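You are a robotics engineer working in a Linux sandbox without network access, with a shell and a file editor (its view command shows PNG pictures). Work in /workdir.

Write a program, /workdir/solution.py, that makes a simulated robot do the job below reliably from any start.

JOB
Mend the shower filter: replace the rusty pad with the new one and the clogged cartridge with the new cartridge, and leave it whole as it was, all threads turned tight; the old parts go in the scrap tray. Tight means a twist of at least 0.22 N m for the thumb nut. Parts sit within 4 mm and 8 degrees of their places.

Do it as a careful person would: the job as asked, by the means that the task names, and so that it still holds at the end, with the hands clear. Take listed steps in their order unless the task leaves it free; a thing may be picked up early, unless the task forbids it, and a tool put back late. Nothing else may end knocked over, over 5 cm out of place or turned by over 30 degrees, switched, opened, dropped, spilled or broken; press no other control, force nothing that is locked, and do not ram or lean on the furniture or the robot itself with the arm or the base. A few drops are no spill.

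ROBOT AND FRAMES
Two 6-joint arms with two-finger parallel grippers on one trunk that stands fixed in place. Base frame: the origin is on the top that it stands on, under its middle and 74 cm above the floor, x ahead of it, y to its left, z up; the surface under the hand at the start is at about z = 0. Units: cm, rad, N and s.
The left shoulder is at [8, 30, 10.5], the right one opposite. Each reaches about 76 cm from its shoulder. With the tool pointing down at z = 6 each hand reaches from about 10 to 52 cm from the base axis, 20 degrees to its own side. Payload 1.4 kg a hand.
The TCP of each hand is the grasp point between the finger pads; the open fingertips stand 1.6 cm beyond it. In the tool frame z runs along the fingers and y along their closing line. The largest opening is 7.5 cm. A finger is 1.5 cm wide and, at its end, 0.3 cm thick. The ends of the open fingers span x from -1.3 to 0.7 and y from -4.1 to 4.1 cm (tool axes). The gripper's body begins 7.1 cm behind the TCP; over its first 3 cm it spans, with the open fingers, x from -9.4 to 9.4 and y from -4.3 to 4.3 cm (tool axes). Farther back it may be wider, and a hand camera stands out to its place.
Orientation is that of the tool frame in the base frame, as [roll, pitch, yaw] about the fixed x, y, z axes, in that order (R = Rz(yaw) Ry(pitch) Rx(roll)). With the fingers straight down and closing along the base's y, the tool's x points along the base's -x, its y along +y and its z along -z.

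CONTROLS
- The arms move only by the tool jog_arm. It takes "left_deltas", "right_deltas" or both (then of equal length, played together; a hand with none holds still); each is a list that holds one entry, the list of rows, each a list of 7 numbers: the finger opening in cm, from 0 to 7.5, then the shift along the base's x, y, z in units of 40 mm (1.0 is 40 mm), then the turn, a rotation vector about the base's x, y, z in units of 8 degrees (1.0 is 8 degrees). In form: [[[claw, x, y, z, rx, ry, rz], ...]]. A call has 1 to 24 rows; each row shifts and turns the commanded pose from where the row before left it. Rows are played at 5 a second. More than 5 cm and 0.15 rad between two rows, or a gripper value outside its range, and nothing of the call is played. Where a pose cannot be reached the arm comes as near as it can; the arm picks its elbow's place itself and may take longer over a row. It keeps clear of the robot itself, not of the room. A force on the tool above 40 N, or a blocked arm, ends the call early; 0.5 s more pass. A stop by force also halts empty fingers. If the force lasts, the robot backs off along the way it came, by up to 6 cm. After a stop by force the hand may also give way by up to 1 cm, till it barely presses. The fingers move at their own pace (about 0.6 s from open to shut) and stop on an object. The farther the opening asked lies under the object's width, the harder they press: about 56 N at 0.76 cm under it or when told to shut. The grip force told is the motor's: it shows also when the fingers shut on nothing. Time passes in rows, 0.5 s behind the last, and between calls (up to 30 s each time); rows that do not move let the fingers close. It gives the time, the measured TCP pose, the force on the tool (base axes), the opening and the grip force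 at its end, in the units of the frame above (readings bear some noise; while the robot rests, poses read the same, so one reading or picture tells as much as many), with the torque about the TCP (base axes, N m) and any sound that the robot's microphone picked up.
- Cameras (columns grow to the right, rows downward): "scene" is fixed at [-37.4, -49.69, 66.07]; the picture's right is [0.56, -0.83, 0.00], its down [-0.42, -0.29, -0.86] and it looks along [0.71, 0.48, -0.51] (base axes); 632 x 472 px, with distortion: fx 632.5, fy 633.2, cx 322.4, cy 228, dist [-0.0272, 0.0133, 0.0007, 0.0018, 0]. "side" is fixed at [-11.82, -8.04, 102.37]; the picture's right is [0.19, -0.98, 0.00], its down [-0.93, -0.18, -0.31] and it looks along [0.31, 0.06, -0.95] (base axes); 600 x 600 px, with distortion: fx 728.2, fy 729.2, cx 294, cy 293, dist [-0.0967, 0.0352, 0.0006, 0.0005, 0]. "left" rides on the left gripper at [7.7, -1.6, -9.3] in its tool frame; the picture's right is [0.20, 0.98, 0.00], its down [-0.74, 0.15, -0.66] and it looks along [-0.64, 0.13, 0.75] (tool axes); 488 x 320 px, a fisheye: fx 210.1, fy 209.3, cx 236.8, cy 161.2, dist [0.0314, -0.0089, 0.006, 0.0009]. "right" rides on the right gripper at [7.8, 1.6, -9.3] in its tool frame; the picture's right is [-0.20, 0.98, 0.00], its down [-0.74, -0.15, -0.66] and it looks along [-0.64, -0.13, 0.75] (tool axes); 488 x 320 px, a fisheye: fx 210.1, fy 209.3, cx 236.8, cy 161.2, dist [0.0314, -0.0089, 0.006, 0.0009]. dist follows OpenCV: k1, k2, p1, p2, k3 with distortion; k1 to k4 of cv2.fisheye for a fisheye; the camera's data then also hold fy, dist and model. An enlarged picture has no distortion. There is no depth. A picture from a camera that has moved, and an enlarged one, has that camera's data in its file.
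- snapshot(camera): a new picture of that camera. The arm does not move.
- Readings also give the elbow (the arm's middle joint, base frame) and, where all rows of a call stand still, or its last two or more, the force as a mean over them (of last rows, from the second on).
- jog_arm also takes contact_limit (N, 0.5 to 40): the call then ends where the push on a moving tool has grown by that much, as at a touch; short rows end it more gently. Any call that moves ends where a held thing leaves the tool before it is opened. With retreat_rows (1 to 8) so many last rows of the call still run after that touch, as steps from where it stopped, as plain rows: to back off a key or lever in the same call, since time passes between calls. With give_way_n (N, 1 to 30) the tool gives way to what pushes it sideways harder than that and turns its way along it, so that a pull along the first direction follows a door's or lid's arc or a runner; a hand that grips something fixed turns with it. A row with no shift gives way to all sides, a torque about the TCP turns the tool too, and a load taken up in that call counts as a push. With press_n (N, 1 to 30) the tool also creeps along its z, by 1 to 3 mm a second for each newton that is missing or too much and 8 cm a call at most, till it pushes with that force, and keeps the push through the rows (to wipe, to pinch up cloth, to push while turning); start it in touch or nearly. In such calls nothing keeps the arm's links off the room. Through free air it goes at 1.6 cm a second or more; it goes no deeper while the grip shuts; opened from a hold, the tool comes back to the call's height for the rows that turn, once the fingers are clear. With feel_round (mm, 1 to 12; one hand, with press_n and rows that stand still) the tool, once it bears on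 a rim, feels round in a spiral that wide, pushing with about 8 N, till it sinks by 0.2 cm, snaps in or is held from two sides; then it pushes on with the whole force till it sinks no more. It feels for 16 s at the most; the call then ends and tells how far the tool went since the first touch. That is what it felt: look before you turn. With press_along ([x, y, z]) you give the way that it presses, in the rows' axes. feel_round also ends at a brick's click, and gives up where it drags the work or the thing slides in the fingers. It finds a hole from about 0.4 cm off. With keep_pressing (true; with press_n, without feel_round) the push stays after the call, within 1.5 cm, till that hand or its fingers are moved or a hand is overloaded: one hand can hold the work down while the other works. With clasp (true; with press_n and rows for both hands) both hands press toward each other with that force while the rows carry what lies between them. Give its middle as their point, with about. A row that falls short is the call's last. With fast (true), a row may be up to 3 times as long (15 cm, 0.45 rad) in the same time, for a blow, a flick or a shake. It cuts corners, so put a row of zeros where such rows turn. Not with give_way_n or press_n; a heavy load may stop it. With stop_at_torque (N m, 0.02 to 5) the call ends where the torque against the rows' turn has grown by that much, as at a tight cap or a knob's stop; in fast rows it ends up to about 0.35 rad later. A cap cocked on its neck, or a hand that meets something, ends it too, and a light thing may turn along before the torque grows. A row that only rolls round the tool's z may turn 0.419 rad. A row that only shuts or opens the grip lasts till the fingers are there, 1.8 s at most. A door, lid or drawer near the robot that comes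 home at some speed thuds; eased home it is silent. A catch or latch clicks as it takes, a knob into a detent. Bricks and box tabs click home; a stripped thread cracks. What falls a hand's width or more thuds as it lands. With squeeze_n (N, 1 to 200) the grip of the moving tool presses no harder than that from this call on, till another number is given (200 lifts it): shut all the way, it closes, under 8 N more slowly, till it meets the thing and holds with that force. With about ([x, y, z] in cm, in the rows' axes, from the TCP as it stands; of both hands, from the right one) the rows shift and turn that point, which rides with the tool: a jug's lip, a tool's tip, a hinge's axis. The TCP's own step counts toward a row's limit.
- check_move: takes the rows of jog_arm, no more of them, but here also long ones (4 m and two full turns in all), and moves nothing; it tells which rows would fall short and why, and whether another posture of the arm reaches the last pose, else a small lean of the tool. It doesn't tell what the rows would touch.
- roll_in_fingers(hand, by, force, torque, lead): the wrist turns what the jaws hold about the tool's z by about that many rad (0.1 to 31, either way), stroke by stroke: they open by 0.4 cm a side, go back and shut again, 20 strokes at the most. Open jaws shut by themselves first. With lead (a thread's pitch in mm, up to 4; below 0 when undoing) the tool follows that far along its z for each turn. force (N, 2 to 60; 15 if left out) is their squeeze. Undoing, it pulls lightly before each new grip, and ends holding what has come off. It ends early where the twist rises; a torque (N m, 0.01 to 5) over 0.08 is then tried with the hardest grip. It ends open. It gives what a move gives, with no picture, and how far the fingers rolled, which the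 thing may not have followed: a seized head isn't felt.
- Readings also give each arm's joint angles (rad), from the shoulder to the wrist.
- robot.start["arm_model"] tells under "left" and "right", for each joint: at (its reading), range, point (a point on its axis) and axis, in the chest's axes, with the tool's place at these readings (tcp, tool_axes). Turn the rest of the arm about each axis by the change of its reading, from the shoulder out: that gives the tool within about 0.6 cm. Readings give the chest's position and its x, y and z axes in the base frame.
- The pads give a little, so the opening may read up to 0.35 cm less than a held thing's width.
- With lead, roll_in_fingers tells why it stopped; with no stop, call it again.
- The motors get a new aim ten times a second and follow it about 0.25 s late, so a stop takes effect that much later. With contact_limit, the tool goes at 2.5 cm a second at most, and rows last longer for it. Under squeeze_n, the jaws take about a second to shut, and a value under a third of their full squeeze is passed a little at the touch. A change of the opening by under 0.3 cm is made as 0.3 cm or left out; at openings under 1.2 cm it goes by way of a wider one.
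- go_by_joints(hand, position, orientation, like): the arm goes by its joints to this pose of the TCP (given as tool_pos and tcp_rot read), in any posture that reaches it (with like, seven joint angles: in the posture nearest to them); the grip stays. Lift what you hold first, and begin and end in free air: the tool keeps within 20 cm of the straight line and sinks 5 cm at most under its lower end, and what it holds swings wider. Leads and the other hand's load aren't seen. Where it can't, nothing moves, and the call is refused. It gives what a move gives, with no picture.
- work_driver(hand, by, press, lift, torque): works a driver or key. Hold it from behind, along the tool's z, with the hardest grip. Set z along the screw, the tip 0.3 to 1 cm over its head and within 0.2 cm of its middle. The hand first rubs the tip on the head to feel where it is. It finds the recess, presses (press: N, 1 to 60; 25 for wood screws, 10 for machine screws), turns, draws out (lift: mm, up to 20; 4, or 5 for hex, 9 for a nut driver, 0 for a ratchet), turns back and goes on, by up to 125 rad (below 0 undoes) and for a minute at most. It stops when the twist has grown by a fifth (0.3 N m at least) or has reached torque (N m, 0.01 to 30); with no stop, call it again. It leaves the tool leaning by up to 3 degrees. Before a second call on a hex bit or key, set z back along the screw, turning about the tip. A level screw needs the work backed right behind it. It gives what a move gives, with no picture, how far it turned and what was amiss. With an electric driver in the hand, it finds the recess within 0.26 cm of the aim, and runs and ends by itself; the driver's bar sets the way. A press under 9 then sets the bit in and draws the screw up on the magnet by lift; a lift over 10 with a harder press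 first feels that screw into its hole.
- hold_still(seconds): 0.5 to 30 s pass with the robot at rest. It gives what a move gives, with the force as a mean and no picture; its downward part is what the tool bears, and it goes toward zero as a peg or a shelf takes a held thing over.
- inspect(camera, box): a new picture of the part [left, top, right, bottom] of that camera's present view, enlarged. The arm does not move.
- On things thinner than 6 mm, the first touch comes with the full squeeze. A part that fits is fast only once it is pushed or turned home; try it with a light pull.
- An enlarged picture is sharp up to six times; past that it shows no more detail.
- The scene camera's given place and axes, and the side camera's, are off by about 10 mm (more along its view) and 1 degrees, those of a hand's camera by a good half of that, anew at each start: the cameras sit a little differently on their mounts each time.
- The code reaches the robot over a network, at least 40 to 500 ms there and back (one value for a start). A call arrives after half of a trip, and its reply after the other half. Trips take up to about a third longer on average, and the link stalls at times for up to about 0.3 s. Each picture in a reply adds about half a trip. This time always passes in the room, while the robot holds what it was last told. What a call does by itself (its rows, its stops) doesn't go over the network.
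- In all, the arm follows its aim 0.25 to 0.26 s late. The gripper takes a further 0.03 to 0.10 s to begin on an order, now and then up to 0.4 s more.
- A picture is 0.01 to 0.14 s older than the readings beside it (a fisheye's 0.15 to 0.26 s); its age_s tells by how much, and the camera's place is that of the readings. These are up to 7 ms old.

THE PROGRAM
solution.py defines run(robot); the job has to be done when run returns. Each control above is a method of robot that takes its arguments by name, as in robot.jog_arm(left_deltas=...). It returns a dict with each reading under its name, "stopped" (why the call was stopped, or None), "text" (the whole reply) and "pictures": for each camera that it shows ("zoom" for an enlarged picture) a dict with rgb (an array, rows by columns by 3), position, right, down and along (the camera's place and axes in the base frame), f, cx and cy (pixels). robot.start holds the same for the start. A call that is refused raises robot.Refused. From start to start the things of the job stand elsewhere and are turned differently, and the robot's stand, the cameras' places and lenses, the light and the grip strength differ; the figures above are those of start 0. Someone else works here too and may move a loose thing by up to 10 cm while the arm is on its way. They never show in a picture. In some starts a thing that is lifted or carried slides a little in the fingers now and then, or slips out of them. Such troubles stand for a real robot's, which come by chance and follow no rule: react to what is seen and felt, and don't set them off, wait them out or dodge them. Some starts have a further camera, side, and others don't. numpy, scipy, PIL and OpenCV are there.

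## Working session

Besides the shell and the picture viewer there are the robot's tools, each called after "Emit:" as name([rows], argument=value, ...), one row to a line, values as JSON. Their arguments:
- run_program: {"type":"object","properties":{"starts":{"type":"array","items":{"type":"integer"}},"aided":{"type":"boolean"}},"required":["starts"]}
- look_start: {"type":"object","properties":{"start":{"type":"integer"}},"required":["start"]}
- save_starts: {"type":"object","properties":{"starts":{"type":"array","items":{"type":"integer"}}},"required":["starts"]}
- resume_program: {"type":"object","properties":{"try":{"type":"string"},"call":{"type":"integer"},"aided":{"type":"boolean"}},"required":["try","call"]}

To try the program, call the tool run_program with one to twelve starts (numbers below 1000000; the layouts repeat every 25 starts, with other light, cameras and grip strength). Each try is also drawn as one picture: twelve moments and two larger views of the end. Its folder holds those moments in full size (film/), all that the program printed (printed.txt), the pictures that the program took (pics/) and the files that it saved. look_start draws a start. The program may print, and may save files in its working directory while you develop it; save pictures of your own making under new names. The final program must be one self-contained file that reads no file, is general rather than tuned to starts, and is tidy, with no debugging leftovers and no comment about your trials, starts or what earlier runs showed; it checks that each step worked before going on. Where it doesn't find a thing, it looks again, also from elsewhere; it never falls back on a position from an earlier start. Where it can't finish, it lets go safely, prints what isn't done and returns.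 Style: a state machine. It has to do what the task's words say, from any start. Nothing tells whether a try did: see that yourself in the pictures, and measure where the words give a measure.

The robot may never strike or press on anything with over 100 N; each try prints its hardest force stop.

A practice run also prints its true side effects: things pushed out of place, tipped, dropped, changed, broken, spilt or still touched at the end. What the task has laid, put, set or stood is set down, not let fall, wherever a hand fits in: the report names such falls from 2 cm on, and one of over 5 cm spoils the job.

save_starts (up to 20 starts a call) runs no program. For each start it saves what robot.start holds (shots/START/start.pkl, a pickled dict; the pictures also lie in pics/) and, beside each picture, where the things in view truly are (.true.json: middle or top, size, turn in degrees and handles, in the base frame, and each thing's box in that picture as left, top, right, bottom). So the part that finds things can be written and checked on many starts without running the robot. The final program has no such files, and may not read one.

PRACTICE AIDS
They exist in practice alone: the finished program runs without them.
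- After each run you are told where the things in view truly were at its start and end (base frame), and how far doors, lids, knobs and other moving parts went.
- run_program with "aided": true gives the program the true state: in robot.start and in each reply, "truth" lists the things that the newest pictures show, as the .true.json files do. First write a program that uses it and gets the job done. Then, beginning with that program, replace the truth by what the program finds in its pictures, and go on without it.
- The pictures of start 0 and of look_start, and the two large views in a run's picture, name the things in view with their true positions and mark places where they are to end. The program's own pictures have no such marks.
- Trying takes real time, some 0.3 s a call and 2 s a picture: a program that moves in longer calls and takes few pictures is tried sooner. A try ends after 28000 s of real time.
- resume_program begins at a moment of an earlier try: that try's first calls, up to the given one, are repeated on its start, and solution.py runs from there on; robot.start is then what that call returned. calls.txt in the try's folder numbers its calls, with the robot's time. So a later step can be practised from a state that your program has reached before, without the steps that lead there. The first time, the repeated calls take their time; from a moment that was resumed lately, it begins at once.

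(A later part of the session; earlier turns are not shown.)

```bash
cd /workdir/dev && cat src/10_head.py src/40_models.py src/65_bench.py
```

```text
"""Mends the shower filter: strips the rod, scraps the old pad and cartridge, rebuilds it with the new ones.

All lengths are in cm. The joint readings are corrected by a model that is fitted to the hand cameras' views of
the filter; every part is found again just before it is taken, and measured in the fingers before it is threaded.
"""
from dataclasses import dataclass, replace
from itertools import product

import cv2
import numpy as np
from scipy.sparse.csgraph import dijkstra
from scipy.spatial.transform import Rotation

UP = np.array([0.0, 0.0, 1.0])
deg = np.radians


class Trouble(Exception):
    """A step did not work."""


def turn(vector):
    vector = np.array(vector, float)
    return Rotation.from_rotvec(vector.reshape(-1, 3)).as_matrix().reshape(vector.shape + (3,))


def turn_of(matrix):
    return Rotation.from_matrix(matrix).as_rotvec()


def about_z(angle):
    return turn(np.multiply.outer(angle, UP))


def heading(vector):
    return np.arctan2(vector[..., 1], vector[..., 0])


def length(vector):
    return np.linalg.norm(vector, axis=-1)


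def unit(vector):
    return vector / (length(vector)[..., None] + 1e-12)


def wrap(angle):
    return (angle + np.pi) % (2 * np.pi) - np.pi


def at_height(point, z):
    return np.array([point[0], point[1], z])


def apply(rot, vector):
    return (rot @ vector[..., None])[..., 0]


def inverse(rot):
    return np.swapaxes(rot, -1, -2)


def small_turn(rot):
    """The turn vector of a small rotation, quickly."""
    return 0.5 * (rot - inverse(rot))[..., [2, 0, 1], [1, 2, 0]]


# ---------------------------------------------------------------- what the things look like

def puck(radius, bottom, top, chamfer=0.07):
    return [(radius - chamfer, bottom), (radius, bottom + chamfer), (radius, top - chamfer), (radius - chamfer, top)]


def plate_edges(eye, cylinders, count=20):
    pieces, bevel = [], 0.12
    for outward, half, side in (((1, 0, 0), 4.5, 5.0), ((-1, 0, 0), 4.5, 5.0),
                                ((0, 1, 0), 5.0, 4.5), ((0, -1, 0), 5.0, 4.5)):
        outward = np.array(outward, float)
        corner = outward * (half - bevel) + UP * (bevel if eye @ outward > half else 0.6 - bevel)
        along = np.cross(UP, outward)
        normal = unit(np.cross(along, eye - corner))
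        middle = corner + bevel * normal
        pieces.append(line(middle - side * along, middle + side * along, normal, count, 0.05))
    edges = joined(pieces, "slate").clear_of(eye, [(3.75, 0.6, 4.1), *cylinders])
    under_ports = np.abs(edges.points[:, 0] + (eye[0] - edges.points[:, 0]) * 2.0 / eye[2]) < 1.6
    return edges.only(~under_ports)


def crown_model(eye):
    """The round upper end of the whole filter: nut, ring and disc."""
    nut, ring = (1.85, 15.55, 17.0), (1.35, 14.2, 15.1)
    return [joined(outline(puck(1.77, 15.6, 16.9, 0.1), eye, 20, 2), "dark"),
            joined(outline(puck(1.3, 14.2, 15.1), eye, 20, 2), "red").clear_of(eye, [nut]),
            joined(outline(puck(2.25, 12.0, 13.2), eye, 20, 2), "green").clear_of(eye, [nut, ring])]


def whole_filter_model(eye):
    nut = (1.85, 15.55, 17.0)
    return [plate_edges(eye, [(3.0, 4.0, 14.2), nut]),
            joined(outline(puck(1.77, 15.6, 16.9, 0.1), eye, 48, 4), "dark", 0.5).clear_of(eye, []),
            joined(outline(puck(1.3, 14.2, 15.1), eye, 48, 4), "red").clear_of(eye, [nut])]


def tray_model(eye):
    pieces = []
    for quarter in range(4):
        outward, along = about_z(quarter * np.pi / 2).T[:2]
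        facing = eye @ outward > 7.5
        middle = outward * (7.3 if facing else 7.5) + UP * (0.2 if facing else 2.9)
        pieces.append(line(middle - 7 * along, middle + 7 * along, unit(np.cross(along, eye - middle)), 12))
    return [joined(pieces, "yellow")]


def leaflet_model(eye):
    """The leaflet's printed face; its own x points away from the reader."""
    a, b, c, d = (-9.65, 21, 0.1), (-9.65, -21, 0.1), (5.5, -21, 26.5), (5.5, 21, 26.5)
    return [joined([line(a, b, (-0.5, 0, -0.87), 14, 0.03), line(b, c, (0, -1, 0), 10, 0.04),
                    line(c, d, (0.5, 0, 0.87), 14, 0.03), line(d, a, (0, 1, 0), 10, 0.04)], "paper")]


def finger_model(width):
    pieces = []
    for s in (-1, 1):
        def at(x, y, z):
            return x, s * (width / 2 + y), z
        front, back, outer = at(0.514, 0.06, 1.63), at(-0.77, 0.06, 1.6), at(0.514, 0.33, 1.57)
        bend = at(0.514, 0.816, -1.125)
        pieces += [line(front, back, (0, -s, 0.3), 5), line(back, at(-3.39, 0.133, -1.5), (0, -s, 0), 14),
                   line(outer, bend, (0, s, 0), 12), line(bend, at(0.514, 2.22, -4.5), (0, s, 0), 12),
                   line(at(0.514, 0.09, 1.57), at(0.514, 0.3, 1.57), (0.3, 0, 1), 4)]
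    edges = joined(pieces, "dark")
    return lambda eye: [edges]


def rim(radius, z, eye, count, near, sense=1):
    """The half of a circle that is near the eye, or far from it."""
    points, along, outward = circle(radius, z, count, sense)
    facing = points[:, :2] @ unit(eye[:2]) / radius
    keep = facing > 0.2 if near else facing < -0.2
    return points[keep], along[keep], outward[keep]


def hole(radius, z, eye, count, channel="bright", weight=0.5, side=1):
    """A bore's mouth, which shows only from its own side."""
    edges = joined([circle(radius, z, count // 3, -1)], channel, weight)
    return edges.only(np.full(len(edges.points), side * (eye[2] - z) > 0.2 * length(eye[:2])))


def nut_model(eye, count=48):
    return [joined(outline(puck(1.77, 0.5, 1.8, 0.1), eye, count, count // 12), "dark"),
            hole(0.42, 1.75, eye, count, weight=1.0), hole(0.42, 0.05, eye, count, weight=1.0, side=-1),
            hole(0.95, 0.05, eye, count, "any", side=-1)]


def ring_model(eye, count=48):
    return [joined(outline(puck(1.3, 0, 0.9), eye, count, count // 12), "red"), hole(0.5, 0.87, eye, count, "any")]


def disc_model(eye, count=48):
    return [joined(outline(puck(2.21, 0, 1.2), eye, count, count // 12), "green"), hole(0.5, 1.17, eye, count)]


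def bell_ends(eye, count):
    ends = joined(outline([(2.9, 0), (2.53, 10.17)], eye, count, 0), "tint")
    return ends.only(np.abs(unit(ends.points[:, :2]) @ unit(eye[:2])) > 0.25)


def bell_model(eye, count=48):
    ends = bell_ends(eye, count)
    return [joined([rim(2.92, 0, eye, count, True), *flanks(2.88, 1, 9, eye, count // 4)], "dark"),
            joined([rim(2.55, 0, eye, count, True)], "tint"), ends.only(ends.points[:, 2] > 5)]


def free_bell_model(eye, count=48):
    """Where the bell does not stand on its mouth, that shows as a paler patch."""
    return [bell_ends(eye, count), joined([rim(2.48, 0, eye, count, eye[2] < 0, -1)], "tint")]


def tipped_bell_model(eye, count=48):
    return [*free_bell_model(eye, count), joined(flanks(2.88, 1, 9, eye, count // 4), "tint")]


def cartridge_model(eye, count=48):
    foot = joined(outline(puck(2.2, 0, 0.5), eye, count, 1), "blue")
    return [joined(outline(puck(2.2, 5.5, 6.0), eye, count, 1), "blue"), hole(0.5, 5.97, eye, count),
            foot.clear_of(eye, [(2.05, 0.5, 5.5), (2.25, 5.5, 6.0)])]


def new_pad_model(eye, count=48):
    return [joined([circle(2.13, 1.97, count)], "bright"), hole(0.5, 1.97, eye, count, weight=1.0)]


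def pad_model(eye, count=48):
    return [joined(outline(puck(2.15, 0, 2), eye, count, count // 12), "any"), hole(0.5, 1.97, eye, count, weight=1.0)]


def mapped(edges, matrix, shift):
    return [Edges(e.points @ matrix.T + shift, e.along @ matrix.T, e.outward @ matrix.T, e.channel, e.weight)
            for e in edges]


# ---------------------------------------------------------------- the parts, and the bench that they stand on

TIP = 16.3                  # the height of the rod's end
TRAY_FLOOR = 0.4
PAD_MIDDLE = 0.76           # from the finger tips
GOOD_FIT = 0.55
PITCH = 0.125
NUT_TRAVEL = 0.78           # from its seat to the end of the thread
YAWS = deg(np.r_[-135, -127.5, -120:121:15, 127.5, 135])
TABLE_MIDDLE, TABLE_SPAN = np.array([22.0, 0.0, 0.0]), (28, 54)
LEAFLET_MIDDLE, LEAFLET_SPAN = np.array([52.0, 0.0, 0.0]), (20, 32)
LOOKOUTS = [(0.6, 17, 22, 0, -0.31, 0), (1.25, 17, 22, 0, -0.31, 0), (-0.1, 17, 22, 0, -0.31, 0),
            (-0.6, 19, 21, 0, -0.2, 0), (0.2, 20, 21, 0, -0.12, 0), (0.9, 20, 21, 0, -0.12, 0)]
REST = (-0.7, 20, 24, 0, -0.4, 0)


@dataclass
class Hold:
    """The pose of a part's base in the tool's frame."""
    rot: np.ndarray
    pos: np.ndarray

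    def tool(self, arm, base, yaw):
        """The tool's pose that rests the part on base; the yaw is counted from the base's bearing."""
        rot = about_z(arm.bearing(base) + yaw) @ self.rot.T
        return base - apply(rot, self.pos), rot


@dataclass(eq=False)
class Part:
    """A round part. It rests on its base, the point under its middle, tipped toward its yaw by its pitch: 0 degrees
    when it stands, 90 or -90 when it lies, 180 upside down. Its place is rod, table, tray, hand or unknown."""
    name: str
    model: object
    radius: float
    height: float
    seat: float             # the height of its base on the rod
    grip: float             # how far above its base the finger tips take it
    squeeze: float
    rod_tilts: tuple        # the tool's tilts, in degrees, that keep the gripper clear of the rod
    tilts: tuple
    place: str = "rod"
    base: np.ndarray = None
    pitch: int = 0
    yaw: float = 0.0
    give: float = 0.0       # how far a soft part is pressed together
    rusty: bool = None      # tells an old part from the new one of the same shape
    sided: bool = False     # whether its ends differ
    held_model: object = None
    tipped_model: object = None
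    gates: tuple = (TIP,)   # the heights of its base at which it may catch on its way down the rod

    @property
    def opening(self):
        return 2 * self.radius + 1.7

    @property
    def size(self):
        return np.hypot(self.radius, self.height / 2)

    @property
    def lying(self):
        return abs(self.pitch) == 90

    @property
    def top(self):
        return 2 * self.radius if self.lying else self.height

    @property
    def footprint(self):
        return self.size if self.lying else self.radius

    def tipped(self, angle):
        return replace(self, pitch=(self.pitch + angle + 90) % 360 - 90)

    def ways(self):
        """All pitches and yaws that describe it as it rests."""
        ways = [self, replace(self.tipped(180), yaw=self.yaw + np.pi)] if self.lying else [self]
        return ways if self.sided else ways + [way.tipped(180) for way in ways]

    def frame(self):
        """The rotation and position of its own frame in that of its base."""
        rot = turn([0, deg(self.pitch), 0])
        return rot, self.top / 2 * UP - self.height / 2 * rot[:, 2]

    def edges(self, eye, count=48):
        if self.pitch * eye[0] < 0 and not self.sided:
            return self.tipped(180).edges(eye, count)
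        rot, pos = self.frame()
        special = self.tipped_model if self.pitch else self.held_model if self.place == "hand" else None
        return mapped((special or self.model)(rot.T @ (eye - pos), count), rot, pos)

    def tips(self):
        """Where the finger tips take it, seen from its base."""
        if self.lying:
            rot, pos = self.frame()
            return pos + (self.grip + PAD_MIDDLE) * rot[:, 2] - PAD_MIDDLE * UP
        return UP * (min(self.grip, self.height - 1.38) if self.pitch else self.grip)

    def hold(self, tilt, lean=0):
        """The hold at a tilt of the tool; a part that lies may also be taken with the tool leaning round it."""
        rot = tool_rot(0.0, deg(tilt)).T
        middle = [-0.18 - PAD_MIDDLE * deg(tilt), 0, 1.6] + rot @ (self.top / 2 * UP - self.tips())
        rot = rot @ turn([deg(lean), 0, 0])
        return Hold(rot, middle - self.top / 2 * rot[:, 2])

    def yaws(self, arm):
        """The yaws from which it can be taken."""
        return wrap(self.yaw - arm.bearing(self.base[None])) if self.lying else YAWS

    def hover(self, place):
        """How far above its grip the hand, full or empty, is clear of the place."""
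        above = self.top - self.tips()[2]
        if place == "rod":
            return max(TIP + 1.3 - self.seat, above + 1.6)
        return max(above + 2.4, 4.6 if place == "tray" else 3.0)

    def balls(self, hold):
        """Balls in the tool's frame that fill the held part."""
        radius, (rot, pos) = min(self.radius, self.height / 2), self.frame()
        levels = np.linspace(radius, self.height - radius, 3)
        centres = np.unique(np.vstack([circle(self.radius - radius, z, 8)[0] for z in levels]).round(3), axis=0)
        return np.c_[(centres @ rot.T + pos) @ hold.rot.T + hold.pos, np.full(len(centres), radius)]

    def post(self, base):
        return Post(base, self.footprint + 0.3, base[2] + self.top)

    def put(self, fit):
        self.base, self.yaw = fit.pos, heading(fit.rot[:, 0])


def lean_of(rot):
    return np.arccos(min(1.0, rot[2, 2]))


def best_fit(fits, good_enough):
    """The first of the fits that is good enough, else the best."""
    tried = []
    for fit in fits:
        tried.append(fit)
        if fit.score > good_enough:
            break
    return max(tried, key=lambda fit: fit.score)


def zoom_on(arm, part, base, span):
    return arm.zoom(base + part.top / 2 * UP, 1.15 * part.size + span)


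def fit_part(view, part, base, span):
    """The fit of a part that rests within span of base; one that makes no sense scores nothing."""
    rot, spread = about_z(part.yaw), [0.015, 0.015, 0.25 if part.lying else 0.001, span, span, 0.3]
    start = slide(view, part.edges, rot, base, span, frame=np.eye(3))
    reaches = in_pixels(view, start, *[0.7] * part.lying, 0.3, 0.16, 0.09)
    starts = start + np.outer([0, 0.4, -0.4], unit(at_height(view.eye - start, 0)))
    fit = best_fit((fit_edges(view, part.edges, rot, pos, spread, reaches, (rot, base)) for pos in starts), 0.8)
    fit.score *= fit.count > 35 and lean_of(fit.rot) < deg(6) and abs(fit.pos[2] - base[2]) < 1.2
    return fit


def look_at(arm, part, base, span):
    """The fit of a part that rests within span of base, or None."""
    fit = fit_part(zoom_on(arm, part, base, span), part, base, span)
    return fit if fit.score > GOOD_FIT else None


def look_in_fingers(arm, part, hold):
    """How the part now sits in the fingers, or None if the picture does not tell."""
    pos, rot = arm.pose()
    frame, base = rot @ hold.rot, pos + rot @ hold.pos
    view = arm.zoom(base + part.top / 2 * frame[:, 2], 1.2 * part.size + 0.8)
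    squash = np.diag([1, (arm.width + 0.1) / (2 * part.radius) if part.give else 1, 1])
    both, pivot = np.kron(np.eye(2), frame), base + frame @ part.tips()
    spread = both @ np.diag(np.array([0.03, 0.12, 0.001, 1.0, 0.12, 0.7]) ** 2) @ both.T

    def model(eye):
        return mapped(part.edges(eye), squash, 0.0)

    def fit_from(angle, span):
        swing = turn(angle * frame[:, 1])
        start = pivot + swing @ (base - pivot)
        if span:
< truncated lines 384-394 >
..._rusty(view, part):
    """Whether the side of the part that faces the camera is brown."""
    rot, pos = part.frame()
    rot, pos = about_z(part.yaw) @ rot, part.base + about_z(part.yaw) @ pos
    wall = rim(part.radius - 0.15, 0.55 * part.height, rot.T @ (view.eye - pos), 24, True)[0][2:-2]
    red, _, blue = np.median(view.sample("any", view.project(wall @ rot.T + pos)), 0)
    return red > 1.7 * blue


def find_square(view, model, guesses, doubt=0.5):
    """The best fit of the tray or the leaflet to a picture, or None."""
    spread = [0.003, 0.003, 0.1, 1.5, 1.5, 0.1]
    fits = [fit_edges(view, model, about_z(yaw), pos, spread, in_pixels(view, pos, 2, 1, 0.6)) for pos, yaw in guesses]
    fits = [fit for fit in fits if fit.score > 0.78 and fit.score * fit.count > 18 and fit.doubt() < doubt]
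    return max(fits, key=lambda fit: fit.score * fit.count, default=None)


def table_pose(fit):
    return at_height(fit.pos, heading(fit.rot[:, 0]))


class Bench:
    """What is known of the things on the table, and the looks that find it out."""

    def __init__(self, robot):
        self.arms = [Arm(robot, side, self.obstacles) for side in ("left", "right")]
        self.site = self.tray = self.leaflet = None       # each (x, y, yaw)
        self.site_spread, self.leaflet_fits = [4.0, 4.0, 0.15], []
        steep, back = (-25, -35), (20, 26)
        rigid = dict(rod_tilts=steep, tilts=(*steep, -10))
        pad = dict(rod_tilts=back, tilts=(*steep, -10, *back), give=0.68)
        self.parts = [
            Part("thumb nut", nut_model, 1.8, 1.8, 15.1, 0.9, 45, **rigid, sided=True),
            Part("sealing ring", ring_model, 1.3, 0.9, 14.2, 0.34, 18, **rigid),
            Part("filter bell", bell_model, 2.9, 10.2, 4.0, 5.5, 25, (-30, -38), (-30, -38, -15), sided=True,
                 held_model=free_bell_model, tipped_model=tipped_bell_model, gates=(13.2, 6.5)),
            Part("spreader disc", disc_model, 2.25, 1.2, 12.0, 0.38, 20, **rigid),
            Part("clogged cartridge", cartridge_model, 2.2, 6.0, 6.0, 3.8, 18, **rigid, rusty=True),
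            Part("rusty pad", pad_model, 2.15, 2.0, 4.0, 0.45, 15, **pad, rusty=True),
            Part("new pad", new_pad_model, 2.15, 2.0, 4.0, 0.45, 15, **pad, rusty=False, place="unknown",
                 tipped_model=pad_model),
            Part("new cartridge", cartridge_model, 2.2, 6.0, 6.0, 3.8, 18, **rigid, rusty=False, place="unknown")]

    # ---- what stands where

    def on_rod(self, z):
        return at_height(self.site, z)

    def filter_body(self):
        if self.site is None:
            return []
        return [box((-4.5, -6, 0), (4.5, 6, 4), self.site[2], self.on_rod(0)), Post(self.site, 0.5, TIP),
                *[Post(self.site, part.radius, part.seat + part.height) for part in self.parts if part.place == "rod"]]

    def tray_body(self, hollow=False):
        if self.tray is None:
            return []
        low, middle = (7.0 if hollow else -7.5, -7.5, 0), at_height(self.tray, 0)
        return [box(low, (7.5, 7.5, 3), self.tray[2] + side * np.pi / 2, middle) for side in range(4 if hollow else 1)]

    def furniture(self):
        leaflet = [] if self.leaflet is None else [leaflet_block(self.leaflet[2], at_height(self.leaflet, 0))]
        shifts = [at_height(arm.calibration.foot_shift(), 0) for arm in self.arms]
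        feet = [arm.foot + shift for arm, shift in zip(self.arms, shifts)]
        plates = [box((-4.5, -10.5, 0), (4.5, 10.5, 6), 0.0, foot) for foot in feet]
        return [Post(np.mean(shifts, 0), 5.5, 80), *[Post(foot, 5, 12) for foot in feet], *plates, *leaflet]

    def loose(self, but=None):
        return [part.post(part.base) for part in self.parts if part.place in ("table", "tray") and part.name != but]

    def obstacles(self, arm):
        return [Block([(UP, 0 * UP)], np.eye(3), 0 * UP), *self.furniture(), *self.filter_body(), *self.tray_body(),
                *self.loose(), *[other.body() for other in self.arms if other is not arm]]

    def go(self, arm, stance):
        """Takes the arm to a stance whose bearing counts toward the robot's middle."""
        arm.travel_to(np.array(stance) * [arm.inward, 1, 1, 1, 1, 1])

    def make_way(self, arm):
        for other in self.arms:
            if other is not arm:
                self.go(other, REST)

    # ---- calibration

    def recalibrate(self):
        site = np.zeros(3) if self.site is None else self.site
        site = calibrate([arm.calibration for arm in self.arms], site, self.site_spread)
        if self.site is not None:
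            self.site = site

    def fix_site(self):
        """From here on the filter is the landmark that everything else is measured from."""
        self.site_spread = [0.01, 0.01, 0.001]
        for part in self.parts:
            if part.place == "rod":
                part.base = self.on_rod(part.seat)

    def sight_fingers(self, arm):
        pos, rot = arm.pose()
        view, model = View(arm.zoom(pos + rot[:, 2], 5).lens, *arm.calibration.mount()), finger_model(OPEN)
        fit = fit_edges(view, model, np.eye(3), slide(view, model, np.eye(3), np.zeros(3), 1.6, 0.8), [0.01] * 3 + [0.7] * 3)
        if fit.score > 0.6:
            arm.calibration.add(None, None, view, fit, of_fingers=True)
            self.recalibrate()
        return fit.score > 0.6

    def sight_filter(self, arm, site=None):
        """Adds a sighting of the whole filter; the fewer the arm has, the farther it searches."""
        known = min(2, arm.calibration.count())
        site = self.site if site is None else site
        view, foot = arm.zoom(at_height(site, 8), (15, 12, 11)[known]), at_height(site, 0)
        starts = [turn(k * deg(4) * axis) for axis in np.eye(3) for k in (-1, 1)] if known < 2 else []
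        if self.site is None:
            starts += list(about_z(deg(np.arange(12, 180, 12))))
        best = None
        for start in [np.eye(3), *starts]:
            rot = start @ about_z(site[2])
            pos = slide(view, whole_filter_model, rot, foot, (8, 3, 1.5)[known], (4, 1.5, 0)[known])
            fit = fit_edges(view, whole_filter_model, rot, pos, [0.08] * 3 + [2] * 3, (14, 8, 4, 3))
            if best is None or fit.score > best.score:
                best = fit
            if best.score > 0.85:
                break
        if best.score < 0.72 or not min(best.shares) > 0.5:
            return False
        if self.site is None:
            self.site = at_height(best.pos + 8 * best.rot[:, 2], heading(best.rot[:, 0]))
        arm.calibration.add(arm.q, arm.slack, view, best)
        self.recalibrate()
        return True

    def find_filter(self):
        for stance in LOOKOUTS:
            for arm in self.arms:
                self.go(arm, stance)
                guesses = scan(arm.snapshot(), crown_model, TABLE_MIDDLE, (20, 30), 0.6)
                if any(self.sight_filter(arm, base) for base, _ in guesses):
                    return
                self.go(arm, LOOKOUTS[0])
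        raise Trouble("the filter is nowhere to be seen")

    def sight_all_round(self, arm, count, careful=False):
        """Adds sightings from postures that are as unlike each other as can be."""
        seen = 0
        for attempt in range(2 * count):
            stances = arm.viewpoints(self.on_rod(8), 9, (20, 55 if careful else 42), careful)
            if seen == count or not len(stances):
                break
            postures = arm.reach(stances)[0]
            novelty = length((postures[:, None] - arm.visited) * [2.5, 1, 1, 1, 1, 0.5]).min(1)
            if arm.calibration.count() == 0:
                novelty = np.minimum(novelty, 0.3 * attempt) - np.abs(stances[:, 3])
            arm.travel_to(stances[np.argmax(novelty - 0.12 * length(postures - arm.q))])
            arm.visited.append(arm.q)
            seen += self.sight_filter(arm)
        if arm.calibration.count() < 3:
            raise Trouble(f"the {arm.side} camera does not make out the filter")

    # ---- finding things

    def find_leaflet(self, view):
        """Takes the pose on which enough of its edges agree, in this picture and those before."""
        yaws = deg(np.arange(-32, 33, 4))
        guesses = scan(view, leaflet_model, LEAFLET_MIDDLE, LEAFLET_SPAN, 1.2, yaws, 0.2, from_eye=False)
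        fit = find_square(view, leaflet_model, guesses)
        if fit is not None:
            self.leaflet_fits.append(fit)
            poses = np.array([table_pose(each) for each in self.leaflet_fits])
            weights = np.array([each.score ** 2 * each.count for each in self.leaflet_fits])
            weights = weights * (length((poses[:, None] - poses) * [1, 1, 25]) < 4)
            weights = weights[weights.sum(1).argmax()]
            if weights.sum() > 32:
                self.leaflet = np.average(poses, 0, weights)

    def find_tray(self, view, centre=TABLE_MIDDLE, span=TABLE_SPAN, doubt=0.5):
        guesses = scan(view, tray_model, centre, span, 1.2, deg(np.arange(-45, 45, 9)), 0.3)
        fit = find_square(view, tray_model, guesses, doubt)
        if fit is not None:
            self.tray = table_pose(fit)
        return fit is not None

    def search_tray(self):
        centre = at_height(self.tray, 0)
        if not self.look_round(centre, 12, lambda arm: self.find_tray(arm.snapshot(), centre, 13)):
            self.tray = None
            raise Trouble("the scrap tray is not where it was")

    def tray_shift(self, arm):
        """Sees the tray anew and tells how far it lies from where it was; what it holds has gone with it."""
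        before, contents = self.tray, [part for part in self.parts if part.place == "tray"]
        if not self.find_tray(arm.snapshot(), before, 13):
            self.search_tray()
        shift, swing = at_height(self.tray - before, 0), about_z(wrap(4 * (self.tray[2] - before[2])) / 4)
        for part in contents if length(shift) > 1.5 else ():
            part.base = at_height(self.tray, 0) + swing @ (part.base - at_height(before, 0))
        return shift

    def find_part(self, arm, view, part, centre=TABLE_MIDDLE, span=TABLE_SPAN):
        """Looks in a picture for the part; one that was in hand before may have fallen over."""
        others = [*self.furniture(), *self.filter_body(), *self.loose(part.name)]
        ways = [(0, 0.45, [0.0])] + [(90, 0.6, deg(np.arange(-90, 90, 15)))] * (part.base is not None)
        for pitch, grain, yaws in ways:
            guess = replace(part, pitch=pitch)
            for base, guess.yaw in scan(view, lambda eye: guess.edges(eye, 18), centre, span, grain, yaws, 0.42):
                if min(thing.distance(base + UP) for thing in others) < 0 or self.behind_leaflet(base + UP, view.eye):
                    continue
                seen = self.identify(arm, guess, base)
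                if seen is not None:
                    part.base, part.pitch, part.yaw = seen.base, seen.pitch, seen.yaw
                    part.place = "tray" if self.in_tray(seen.base) else "table"
                    return True
        return False

    def identify(self, arm, guess, base):
        """The part as a close look shows it, if that leaves no doubt what it is and which way round."""
        view = zoom_on(arm, guess, base, 1.2)
        ways = [guess.tipped(angle) for angle in ((0, 180) if guess.sided else (0,))]
        fits = [fit_part(view, way, base, 1.2) for way in ways]
        scores = [fit.score for fit in fits]
        seen = ways[np.argmax(scores)]
        seen.put(fits[np.argmax(scores)])
        if max(scores) < GOOD_FIT + 0.1 * bool(seen.pitch) or guess.sided and np.ptp(scores) < 0.1:
            return None
        return seen if guess.rusty is None or guess.rusty == looks_rusty(view, seen) else None

    def find_on_rod(self, arm, part):
        """Looks whether the part sits in its place; the nut may be anywhere on its thread."""
        travel, part.pitch = NUT_TRAVEL if part.model is nut_model else 0.0, 0
        fit = look_at(arm, part, self.on_rod(part.seat + travel / 2), 0.5)
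        if fit is None or length(fit.pos[:2] - self.site[:2]) > 0.7 or fit.pos[2] > part.seat + travel + 0.6:
            return False
        part.base, part.place = self.on_rod(np.clip(fit.pos[2], part.seat, part.seat + travel)), "rod"
        return True

    def in_tray(self, point):
        return any(thing.distance(at_height(point, 1)) < 0 for thing in self.tray_body())

    def behind_leaflet(self, point, eye):
        return self.leaflet is not None and leaflet_block(self.leaflet[2], at_height(self.leaflet, 0)).hides(point, eye)

    def missing(self):
        names = [name for name, pose in (("leaflet", self.leaflet), ("scrap tray", self.tray)) if pose is None]
        return names + [part.name for part in self.parts if part.place == "unknown"]

    def look_round(self, centre, radius, finds):
        """Looks at a place from one viewpoint after another, until finds(arm) is true; tells whether it is."""
        for arm in sorted(self.arms, key=lambda each: length(each.pose()[0] - centre)):
            self.make_way(arm)
            stances, eyes = arm.viewpoints(centre, radius, (20, 42)), []
            for _ in range(3 if len(stances) else 0):
                places = arm.pose_at(stances)[0]
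                novelty = np.min([length(places - eye) for eye in eyes], 0) if eyes else 0
                best = np.argmax(novelty - 0.3 * length((stances - arm.stance(*arm.pose())) * STANCE_SCALE))
                eyes.append(places[best])
                arm.travel_to(stances[best])
                if finds(arm):
                    return True
        return False

    def search_near(self, part):
        """Looks for a part round the place where it last was, and first on the rod if that was there."""
        last = part.base
        if length(last - self.on_rod(last[2])) < 3.5:
            middle = self.on_rod(part.seat + part.height / 2)
            if self.look_round(middle, part.size + 2, lambda arm: self.find_on_rod(arm, part)):
                return
        self.look_round(at_height(last, 0), 9, lambda arm: self.find_part(arm, arm.snapshot(), part, last, 16))

    def survey(self):
        """Looks over the table from one lookout after another, until nothing is missing."""
        if not self.missing():
            return
        for lookouts in (LOOKOUTS[:3], LOOKOUTS[3:]):
            for arm in self.arms[::-1]:
                self.make_way(arm)
                for stance in lookouts:
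                    self.go(arm, stance)
                    view = arm.snapshot()
                    self.find_leaflet(view)
                    if self.tray is None:
                        self.find_tray(view, doubt=2.0)
                    for part in self.parts:
                        if part.place == "unknown":
                            self.find_part(arm, view, part)
                    if not self.missing():
                        return
        raise Trouble("not to be seen: " + ", ".join(self.missing()))
```

```bash
cd /workdir/dev && cat src/80_job.py
```

```text
# ---------------------------------------------------------------- the job

TIGHT = 0.45                # N m beyond the joints' friction, with a good margin over what is asked
TIGHT_ENOUGH = 0.33         # where the fingers slip on the nut before that
MOST_SETBACKS, MOST_STEPS = 25, 500
AIMS = np.vstack([np.zeros(3), np.zeros(3), circle(0.2, 0, 5)[0], circle(0.38, 0, 8)[0]])


class Job:
    """The state machine. Each state is a method that does one step, checks it and returns the next state."""

    def __init__(self, robot):
        self.robot, self.bench = robot, Bench(robot)
        self.planner = Planner(self.bench)
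        self.nut, ring, self.bell, disc, old_cartridge, old_pad, new_pad, new_cartridge = self.bench.parts
        self.scrap = [old_cartridge, old_pad]
        self.wanted = [new_pad, new_cartridge, disc, self.bell, ring, self.nut]
        self.stage, self.move, self.tight, self.setbacks, self.steps = self.calibrate, None, False, 0, 0

    def attempt(self, state):
        try:
            return state()
        except (Trouble, self.robot.Refused, ValueError) as trouble:
            print(f"{state.__name__}: {trouble}")
            self.setbacks += 1
            return self.recover

    def step(self, state):
        self.steps += 1
        return self.give_up() if self.setbacks > MOST_SETBACKS or self.steps > MOST_STEPS else self.attempt(state)

    # ---- getting to know the bench

    def calibrate(self):
        bench = self.bench
        for arm in bench.arms:
            for stance in (REST, *LOOKOUTS[:3]):
                bench.go(arm, stance)
                if bench.sight_fingers(arm):
                    break
            else:
                raise Trouble(f"the {arm.side} camera does not make out its fingers")
        bench.find_filter()
        for arm in bench.arms:
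            bench.make_way(arm)
            bench.sight_all_round(arm, 3, careful=True)
        bench.fix_site()
        self.stage = self.survey
        return self.survey

    def survey(self):
        self.bench.survey()
        self.stage = self.refine
        return self.refine

    def refine(self):
        """Calibrates the arms in the postures in which they will work at the rod."""
        bench = self.bench
        bench.survey()
        for arm in bench.arms:
            bench.make_way(arm)
            bench.sight_all_round(arm, 4)
            for stance in self.planner.working_stances(arm):
                arm.travel_to(stance)
                bench.sight_filter(arm)
        bench.search_tray()
        self.planner.keep_room_for(self.bell)
        self.stage = self.choose
        return self.choose

    # ---- what comes next

    def next_step(self):
        """The part that is to be moved next and its goal, as they follow from where the parts are."""
        stack = [part for part in self.bench.parts if part.place == "rod"]
        stack.sort(key=lambda part: part.seat + part.height)
        for part in self.bench.parts:
            if part in self.scrap and part.place == "table":
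                return part, "tray"
            if part not in self.scrap and (part.pitch or part.place == "tray"):
                return part, "table"
        if stack != self.wanted[:len(stack)]:
            return stack[-1], "tray" if stack[-1] in self.scrap else "table"
        if len(stack) < len(self.wanted):
            return self.wanted[len(stack)], "rod"
        return (None, None) if self.tight else (self.nut, "table")

    def choose(self):
        self.move = None
        if self.bench.missing():
            return self.find
        part, goal = self.next_step()
        if part is None:
            return self.finish
        self.move = self.planner.stand_up(part) if part.pitch else self.planner.move(part, goal)
        if self.move is None:
            part.place = "rod" if part.place == "rod" else "unknown"
            raise Trouble(f"neither hand gets the {part.name} to the {goal}")
        return self.take

    def find(self):
        for part in self.bench.parts:
            if part.place == "unknown" and part.base is not None:
                self.bench.search_near(part)
        self.bench.survey()
        return self.choose

    # ---- taking a part

    def take(self):
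        part, arm, hover = self.move.part, self.move.arm, self.move.part.hover(self.move.part.place)
        yaw = self.planner.best_yaw(arm, part, self.move.hold, part.base, part.place, part.yaws(arm))
        part.yaw = arm.bearing(part.base) + yaw
        self.bench.make_way(arm)
        arm.grip(part.opening)
        arm.travel(*self.over_part(hover))
        if part.place == "rod":
            arm.settle(*self.over_part(hover), 0.25, 2)
        elif not self.aim(hover, 2.5):
            part.place = "unknown"
            raise Trouble(f"the {part.name} is not where it was")
        arm.lower(*self.over_part(0.25))
        if part.place != "rod":
            self.aim(0.25, 0.7)
        elif part is self.nut:
            return self.unscrew
        self.close(self.over_part(0), part.squeeze)
        return self.lift

    def over_part(self, rise):
        """The tool's pose so far above its grip on the part."""
        part, arm = self.move.part, self.move.arm
        return self.move.hold.tool(arm, part.base + rise * UP, part.yaw - arm.bearing(part.base))

    def aim(self, rise, span):
        """Sees the part anew and brings the hand over it; tells whether it showed within span of its place."""
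        part, arm = self.move.part, self.move.arm
        fit = look_at(arm, part, part.base, span)
        if fit is None or length(fit.pos - part.base) > span + 0.2:
            return False
        part.put(fit)
        arm.line(*self.over_part(rise), rest=0)
        return True

    def close(self, pose, squeeze):
        """Shuts the fingers on the part at this pose of the tool."""
        part, arm = self.move.part, self.move.arm
        width = 2 * part.radius - part.give
        arm.settle(*pose, 0.14, 3)
        arm.grip(width if part.give else 0, squeeze)
        if not -0.45 < arm.width - width < 0.3 or arm.pinch < LEAST_PINCH:
            part.place = "unknown"
            raise Trouble(f"the fingers shut to {arm.width:.1f} cm, and not on the {part.name}")

    def bear(self, hold):
        self.move.hold, arm = hold, self.move.arm
        arm.load, arm.load_width = self.move.part.balls(hold), arm.width

    def lift(self):
        move, part, arm = self.move, self.move.part, self.move.arm
        pos, rot = arm.pose()
        unscrewed = part is self.nut and part.place == "rod"
        self.bear(move.hold if unscrewed else Hold(move.hold.rot, rot.T @ (part.base - pos) * [1, 0, 1]))
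        clear = part.base[2] + (part.hover(part.place) if part.place != "table" else 7 if move.landing else 3)
        part.place = "hand"
        for _ in range(8):
            if self.held_base()[2] > clear - 0.3:
                break
            height = arm.pose()[0][2] + min(4.0, clear + 0.2 - self.held_base()[2])
            arm.reach_for(at_height(pos, height), rot, step=1.5)
        else:
            raise Trouble(f"the {part.name} does not come free")
        if move.landing:
            part.pitch = move.landing[0]
            self.bear(move.landing[1])
        return self.thread if move.goal == "rod" else self.set_down

    def held_base(self):
        pos, rot = self.move.arm.pose()
        return pos + rot @ self.move.hold.pos

    def tool_for(self, base):
        """The tool's pose at which the held part rests on base."""
        return self.move.hold.tool(self.move.arm, base, self.move.yaw)

    def measure(self):
        """Sees how the part sits in the fingers; tells whether the picture showed it."""
        hold = None if self.move.landing else look_in_fingers(self.move.arm, self.move.part, self.move.hold)
        if hold is not None:
            self.bear(hold)
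        return hold is not None

    def withdraw(self):
        """Takes the hand, full or empty, straight up till it is clear of the place where it worked."""
        part, base = self.move.part, self.held_base()
        at_rod = length(base - self.bench.on_rod(base[2])) < 2
        clear = part.seat + part.hover("rod") if at_rod else part.hover("tray" if self.bench.in_tray(base) else "table")
        if base[2] < clear:
            self.move.arm.rise(clear + 0.4 - base[2], step=2.0)

    # ---- setting it down

    def set_down(self):
        move, part, arm = self.move, self.move.part, self.move.arm
        if not move.landing:
            move.yaw = self.planner.best_yaw(arm, part, move.hold, move.target, move.goal)
        self.hover_over_target()
        if move.goal == "tray":
            shift = self.bench.tray_shift(arm)
            if length(shift) > 1.2:
                self.planner.redirect(move, "tray")
                return self.set_down
            move.target = move.target + shift
            self.hover_over_target()
        self.measure()
        arm.lower(*self.tool_for(move.target + 1.4 * UP))
        arm.settle(*self.tool_for(move.target + 1.4 * UP), 0.2, 2)
        if not arm.touch_down(3.0):
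            raise Trouble(f"the {part.name} finds nothing to stand on")
        self.release(move.goal)
        fit = None if move.landing else look_at(arm, part, part.base, 1.0)
        if fit is None:
            part.place = "unknown"
        else:
            part.put(fit)
        return self.choose

    def hover_over_target(self):
        move = self.move
        self.bench.make_way(move.arm)
        move.arm.travel(*self.tool_for(move.target + move.part.hover(move.goal) * UP))

    def release(self, place):
        part, arm = self.move.part, self.move.arm
        part.base, part.place = self.held_base(), place
        arm.grip(part.opening)
        self.withdraw()

    def lay_aside(self):
        """Sends the held part to the table, where it will be taken anew."""
        self.withdraw()
        self.measure()
        self.planner.redirect(self.move, "table")
        return self.set_down

    # ---- putting it on the rod

    def thread(self):
        move, part, arm = self.move, self.move.part, self.move.arm
        move.yaw = self.planner.best_yaw(arm, part, move.hold, self.bench.on_rod(part.seat), "rod")
        for pose in self.planner.beside_rod(move):
            arm.travel(*pose)
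            if self.measure():
                break
        else:
            raise Trouble(f"the {part.name} does not show in the fingers")
        self.check_hold()
        arm.reach_for(*self.tool_for(self.bench.on_rod(TIP + 1.2)))
        for gate in part.gates:
            self.pass_gate(gate)
        return self.screw if part is self.nut else self.seat

    def check_hold(self):
        part, grasp, hold = self.move.part, self.move.grasp, self.move.hold
        slid = grasp.rot.T @ (hold.pos + part.grip * (hold.rot - grasp.rot)[:, 2] - grasp.pos)
        if lean_of(grasp.rot.T @ hold.rot) > deg(12) or abs(slid[0]) > 1.0 or slid[2] > part.grip + 0.8:
            raise Trouble(f"the {part.name} has slid too far in the fingers")

    def pass_gate(self, gate):
        """Gets the part's base past a height at which it may catch, aiming ever farther round the rod's axis."""
        part, arm = self.move.part, self.move.arm
        for aim in AIMS:
            for rise in (0.9, 0.65, 0.4):
                arm.reach_for(*self.tool_for(self.bench.on_rod(gate + rise) + aim), step=1.5, rest=2)
            for _ in range(3):
                miss = at_height(self.bench.on_rod(0) + aim - self.held_base(), 0)
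                if length(miss) > 0.07:
                    arm.shift(miss, rest=2)
            arm.rise(gate - 1.0 - self.held_base()[2], step=0.4, rest=2)
            if part is not self.bell:
                self.measure()
            if self.on_thread() if part is self.nut else self.held_base()[2] < gate - 0.5:
                return
            arm.rise(1.8)
            if part is not self.bell:
                self.measure()
                self.check_hold()
        raise Trouble(f"the {part.name} does not go on the rod")

    def on_thread(self):
        """Tries the nut from side to side; on the rod's end it does not follow."""
        arm, places = self.move.arm, []
        if self.held_base()[2] > TIP + 0.05:
            return False
        arm.rise(0.3, rest=0)
        side = unit(at_height(arm.pose()[1][:, 1], 0))
        for way in (0.7, -1.4, 0.7):
            arm.shift(way * side, rest=2)
            places.append(self.held_base() @ side)
        return np.ptp(places) < 0.7

    def seat(self):
        part, arm = self.move.part, self.move.arm
        if self.held_base()[2] > part.seat + 1.2:
            arm.lower(*self.tool_for(self.bench.on_rod(part.seat + 1.0)))
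        arm.touch_down(self.held_base()[2] - part.seat + 0.6)
        if self.held_base()[2] > part.seat + 0.7:
            raise Trouble(f"the {part.name} does not reach its seat")
        self.release("rod")
        if not self.bench.find_on_rod(arm, part):
            part.place = "unknown"
        return self.choose

    # ---- the nut

    def grip_nut(self, yaw, squeeze):
        arm = self.move.arm
        arm.grip(2 * self.nut.radius + 1.2)
        arm.swing(self.nut.base, yaw, rest=0)
        self.close(self.move.hold.tool(arm, self.nut.base, yaw), squeeze)

    def turn_nut(self, yaw, **options):
        """Turns the nut till the hand is at this yaw, and reckons how high it then stands on its thread."""
        arm, nut = self.move.arm, self.nut
        before = arm.yaw_at(nut.base)
        stopped = arm.swing(nut.base, yaw, rest=2, **options)
        height = nut.base[2] + PITCH * (arm.yaw_at(nut.base) - before) / deg(360)
        nut.base = self.bench.on_rod(np.clip(height, nut.seat, nut.seat + NUT_TRAVEL))
        return stopped

    def unscrew(self):
        """Turns the nut back stroke by stroke, pulling lightly in the later ones, until it comes along."""
        arm, nut = self.move.arm, self.nut
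        stroke, self.tight = self.planner.stroke(arm, nut, self.move.hold), False
        for count in range(int(deg(9 * 360) / stroke.span)):
            self.grip_nut(stroke.low, HARDEST if count < 2 else nut.squeeze)
            before, pull = arm.pose()[0][2], 0.6 * (nut.base[2] > nut.seat + NUT_TRAVEL / 2)
            self.turn_nut(stroke.high, rise=pull)
            if pull and arm.pose()[0][2] - before > 0.35:
                arm.swing(nut.base, stroke.entry, rise=0.8)
                return self.lift
            if pull:
                arm.rise(-0.55, rest=0)
        raise Trouble("the thumb nut does not come off")

    def screw(self):
        """Runs the nut down stroke by stroke, and tightens it wherever the twist rises."""
        arm, nut = self.move.arm, self.nut
        stroke = self.planner.stroke(arm, nut, self.move.hold)
        nut.base = self.bench.on_rod(nut.seat + NUT_TRAVEL)
        self.turn_nut(stroke.low, rise=-0.2)
        nut.place, self.move.hold = "rod", self.move.grasp
        idle, enough = [arm.torque[2]], TIGHT
        for count in range(int(deg(10 * 360) / stroke.span)):
            self.grip_nut(stroke.high, nut.squeeze)
            if count < 3:
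                arm.rise(-0.15, rest=0)
            if not self.turn_nut(stroke.low, stop_at_torque=0.2) and arm.torque[2] < np.median(idle) + 0.2:
                idle.append(arm.torque[2])
                continue
            twist = self.tighten(stroke, np.median(idle))
            if twist > enough:
                return self.leave_nut
            enough = TIGHT_ENOUGH if twist > 0.2 else enough
        raise Trouble("the thumb nut does not get tight")

    def tighten(self, stroke, idle):
        """Turns on in small steps with the hardest grip; returns the highest twist that lasted through two."""
        arm, axis, twists = self.move.arm, self.nut.base, [0.0, 0.0]
        self.grip_nut(stroke.high, HARDEST)
        while arm.yaw_at(axis) > stroke.low and len(twists) < 25 and min(twists[-2:]) < TIGHT:
            self.turn_nut(arm.yaw_at(axis) - deg(3))
            twists.append(arm.torque[2] - idle)
            if len(twists) > 7 and max(twists) < 0.12:
                break
        self.turn_nut(arm.yaw_at(axis) + deg(3))
        return np.minimum(twists[1:], twists[:-1]).max()

    def leave_nut(self):
        """Lets go, and makes sure that the nut got tight on its seat and not on the way there."""
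        arm, nut = self.move.arm, self.nut
        reckoned = nut.base[2]
        arm.grip(nut.opening)
        arm.swing(nut.base, self.planner.stroke(arm, nut, self.move.hold).entry)
        self.withdraw()
        if not self.bench.find_on_rod(arm, nut):
            self.bench.search_near(nut)
        if max(reckoned, nut.base[2]) > nut.seat + 0.45:
            raise Trouble("the thumb nut is tight before it is down")
        self.tight = True
        return self.choose

    # ---- setbacks, and the end

    def recover(self):
        """Frees the hand, and goes on from what is then known."""
        if self.move is not None:
            part, arm = self.move.part, self.move.arm
            if len(arm.load):
                return self.lay_aside
            if part.place == "hand":
                part.base, part.place = self.held_base(), "unknown"
            arm.grip(part.opening)
            self.withdraw()
            self.move = None
        return self.stage

    def finish(self):
        for arm in self.bench.arms:
            self.bench.go(arm, REST)
        print("The filter is mended.")
        return None

    def give_up(self):
        """Puts down what is held, clears the hands as far as that works, and tells what is left to do."""
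        state = self.recover
        for _ in range(6):
            if state != self.stage:
                state = self.attempt(state)
        for arm in self.bench.arms:
            self.attempt(lambda: self.bench.go(arm, REST))
        left = [f"the {part.name} is not in the scrap tray" for part in self.scrap if part.place != "tray"]
        left += [f"the {part.name} is not on the rod" for part in self.wanted if part.place != "rod"]
        print("Not done: " + "; ".join(left + ["the thumb nut is not tightened"] * (not self.tight)) + ".")
        return None


def run(robot):
    job = Job(robot)
    state = job.calibrate
    while state is not None:
        state = job.step(state)
```

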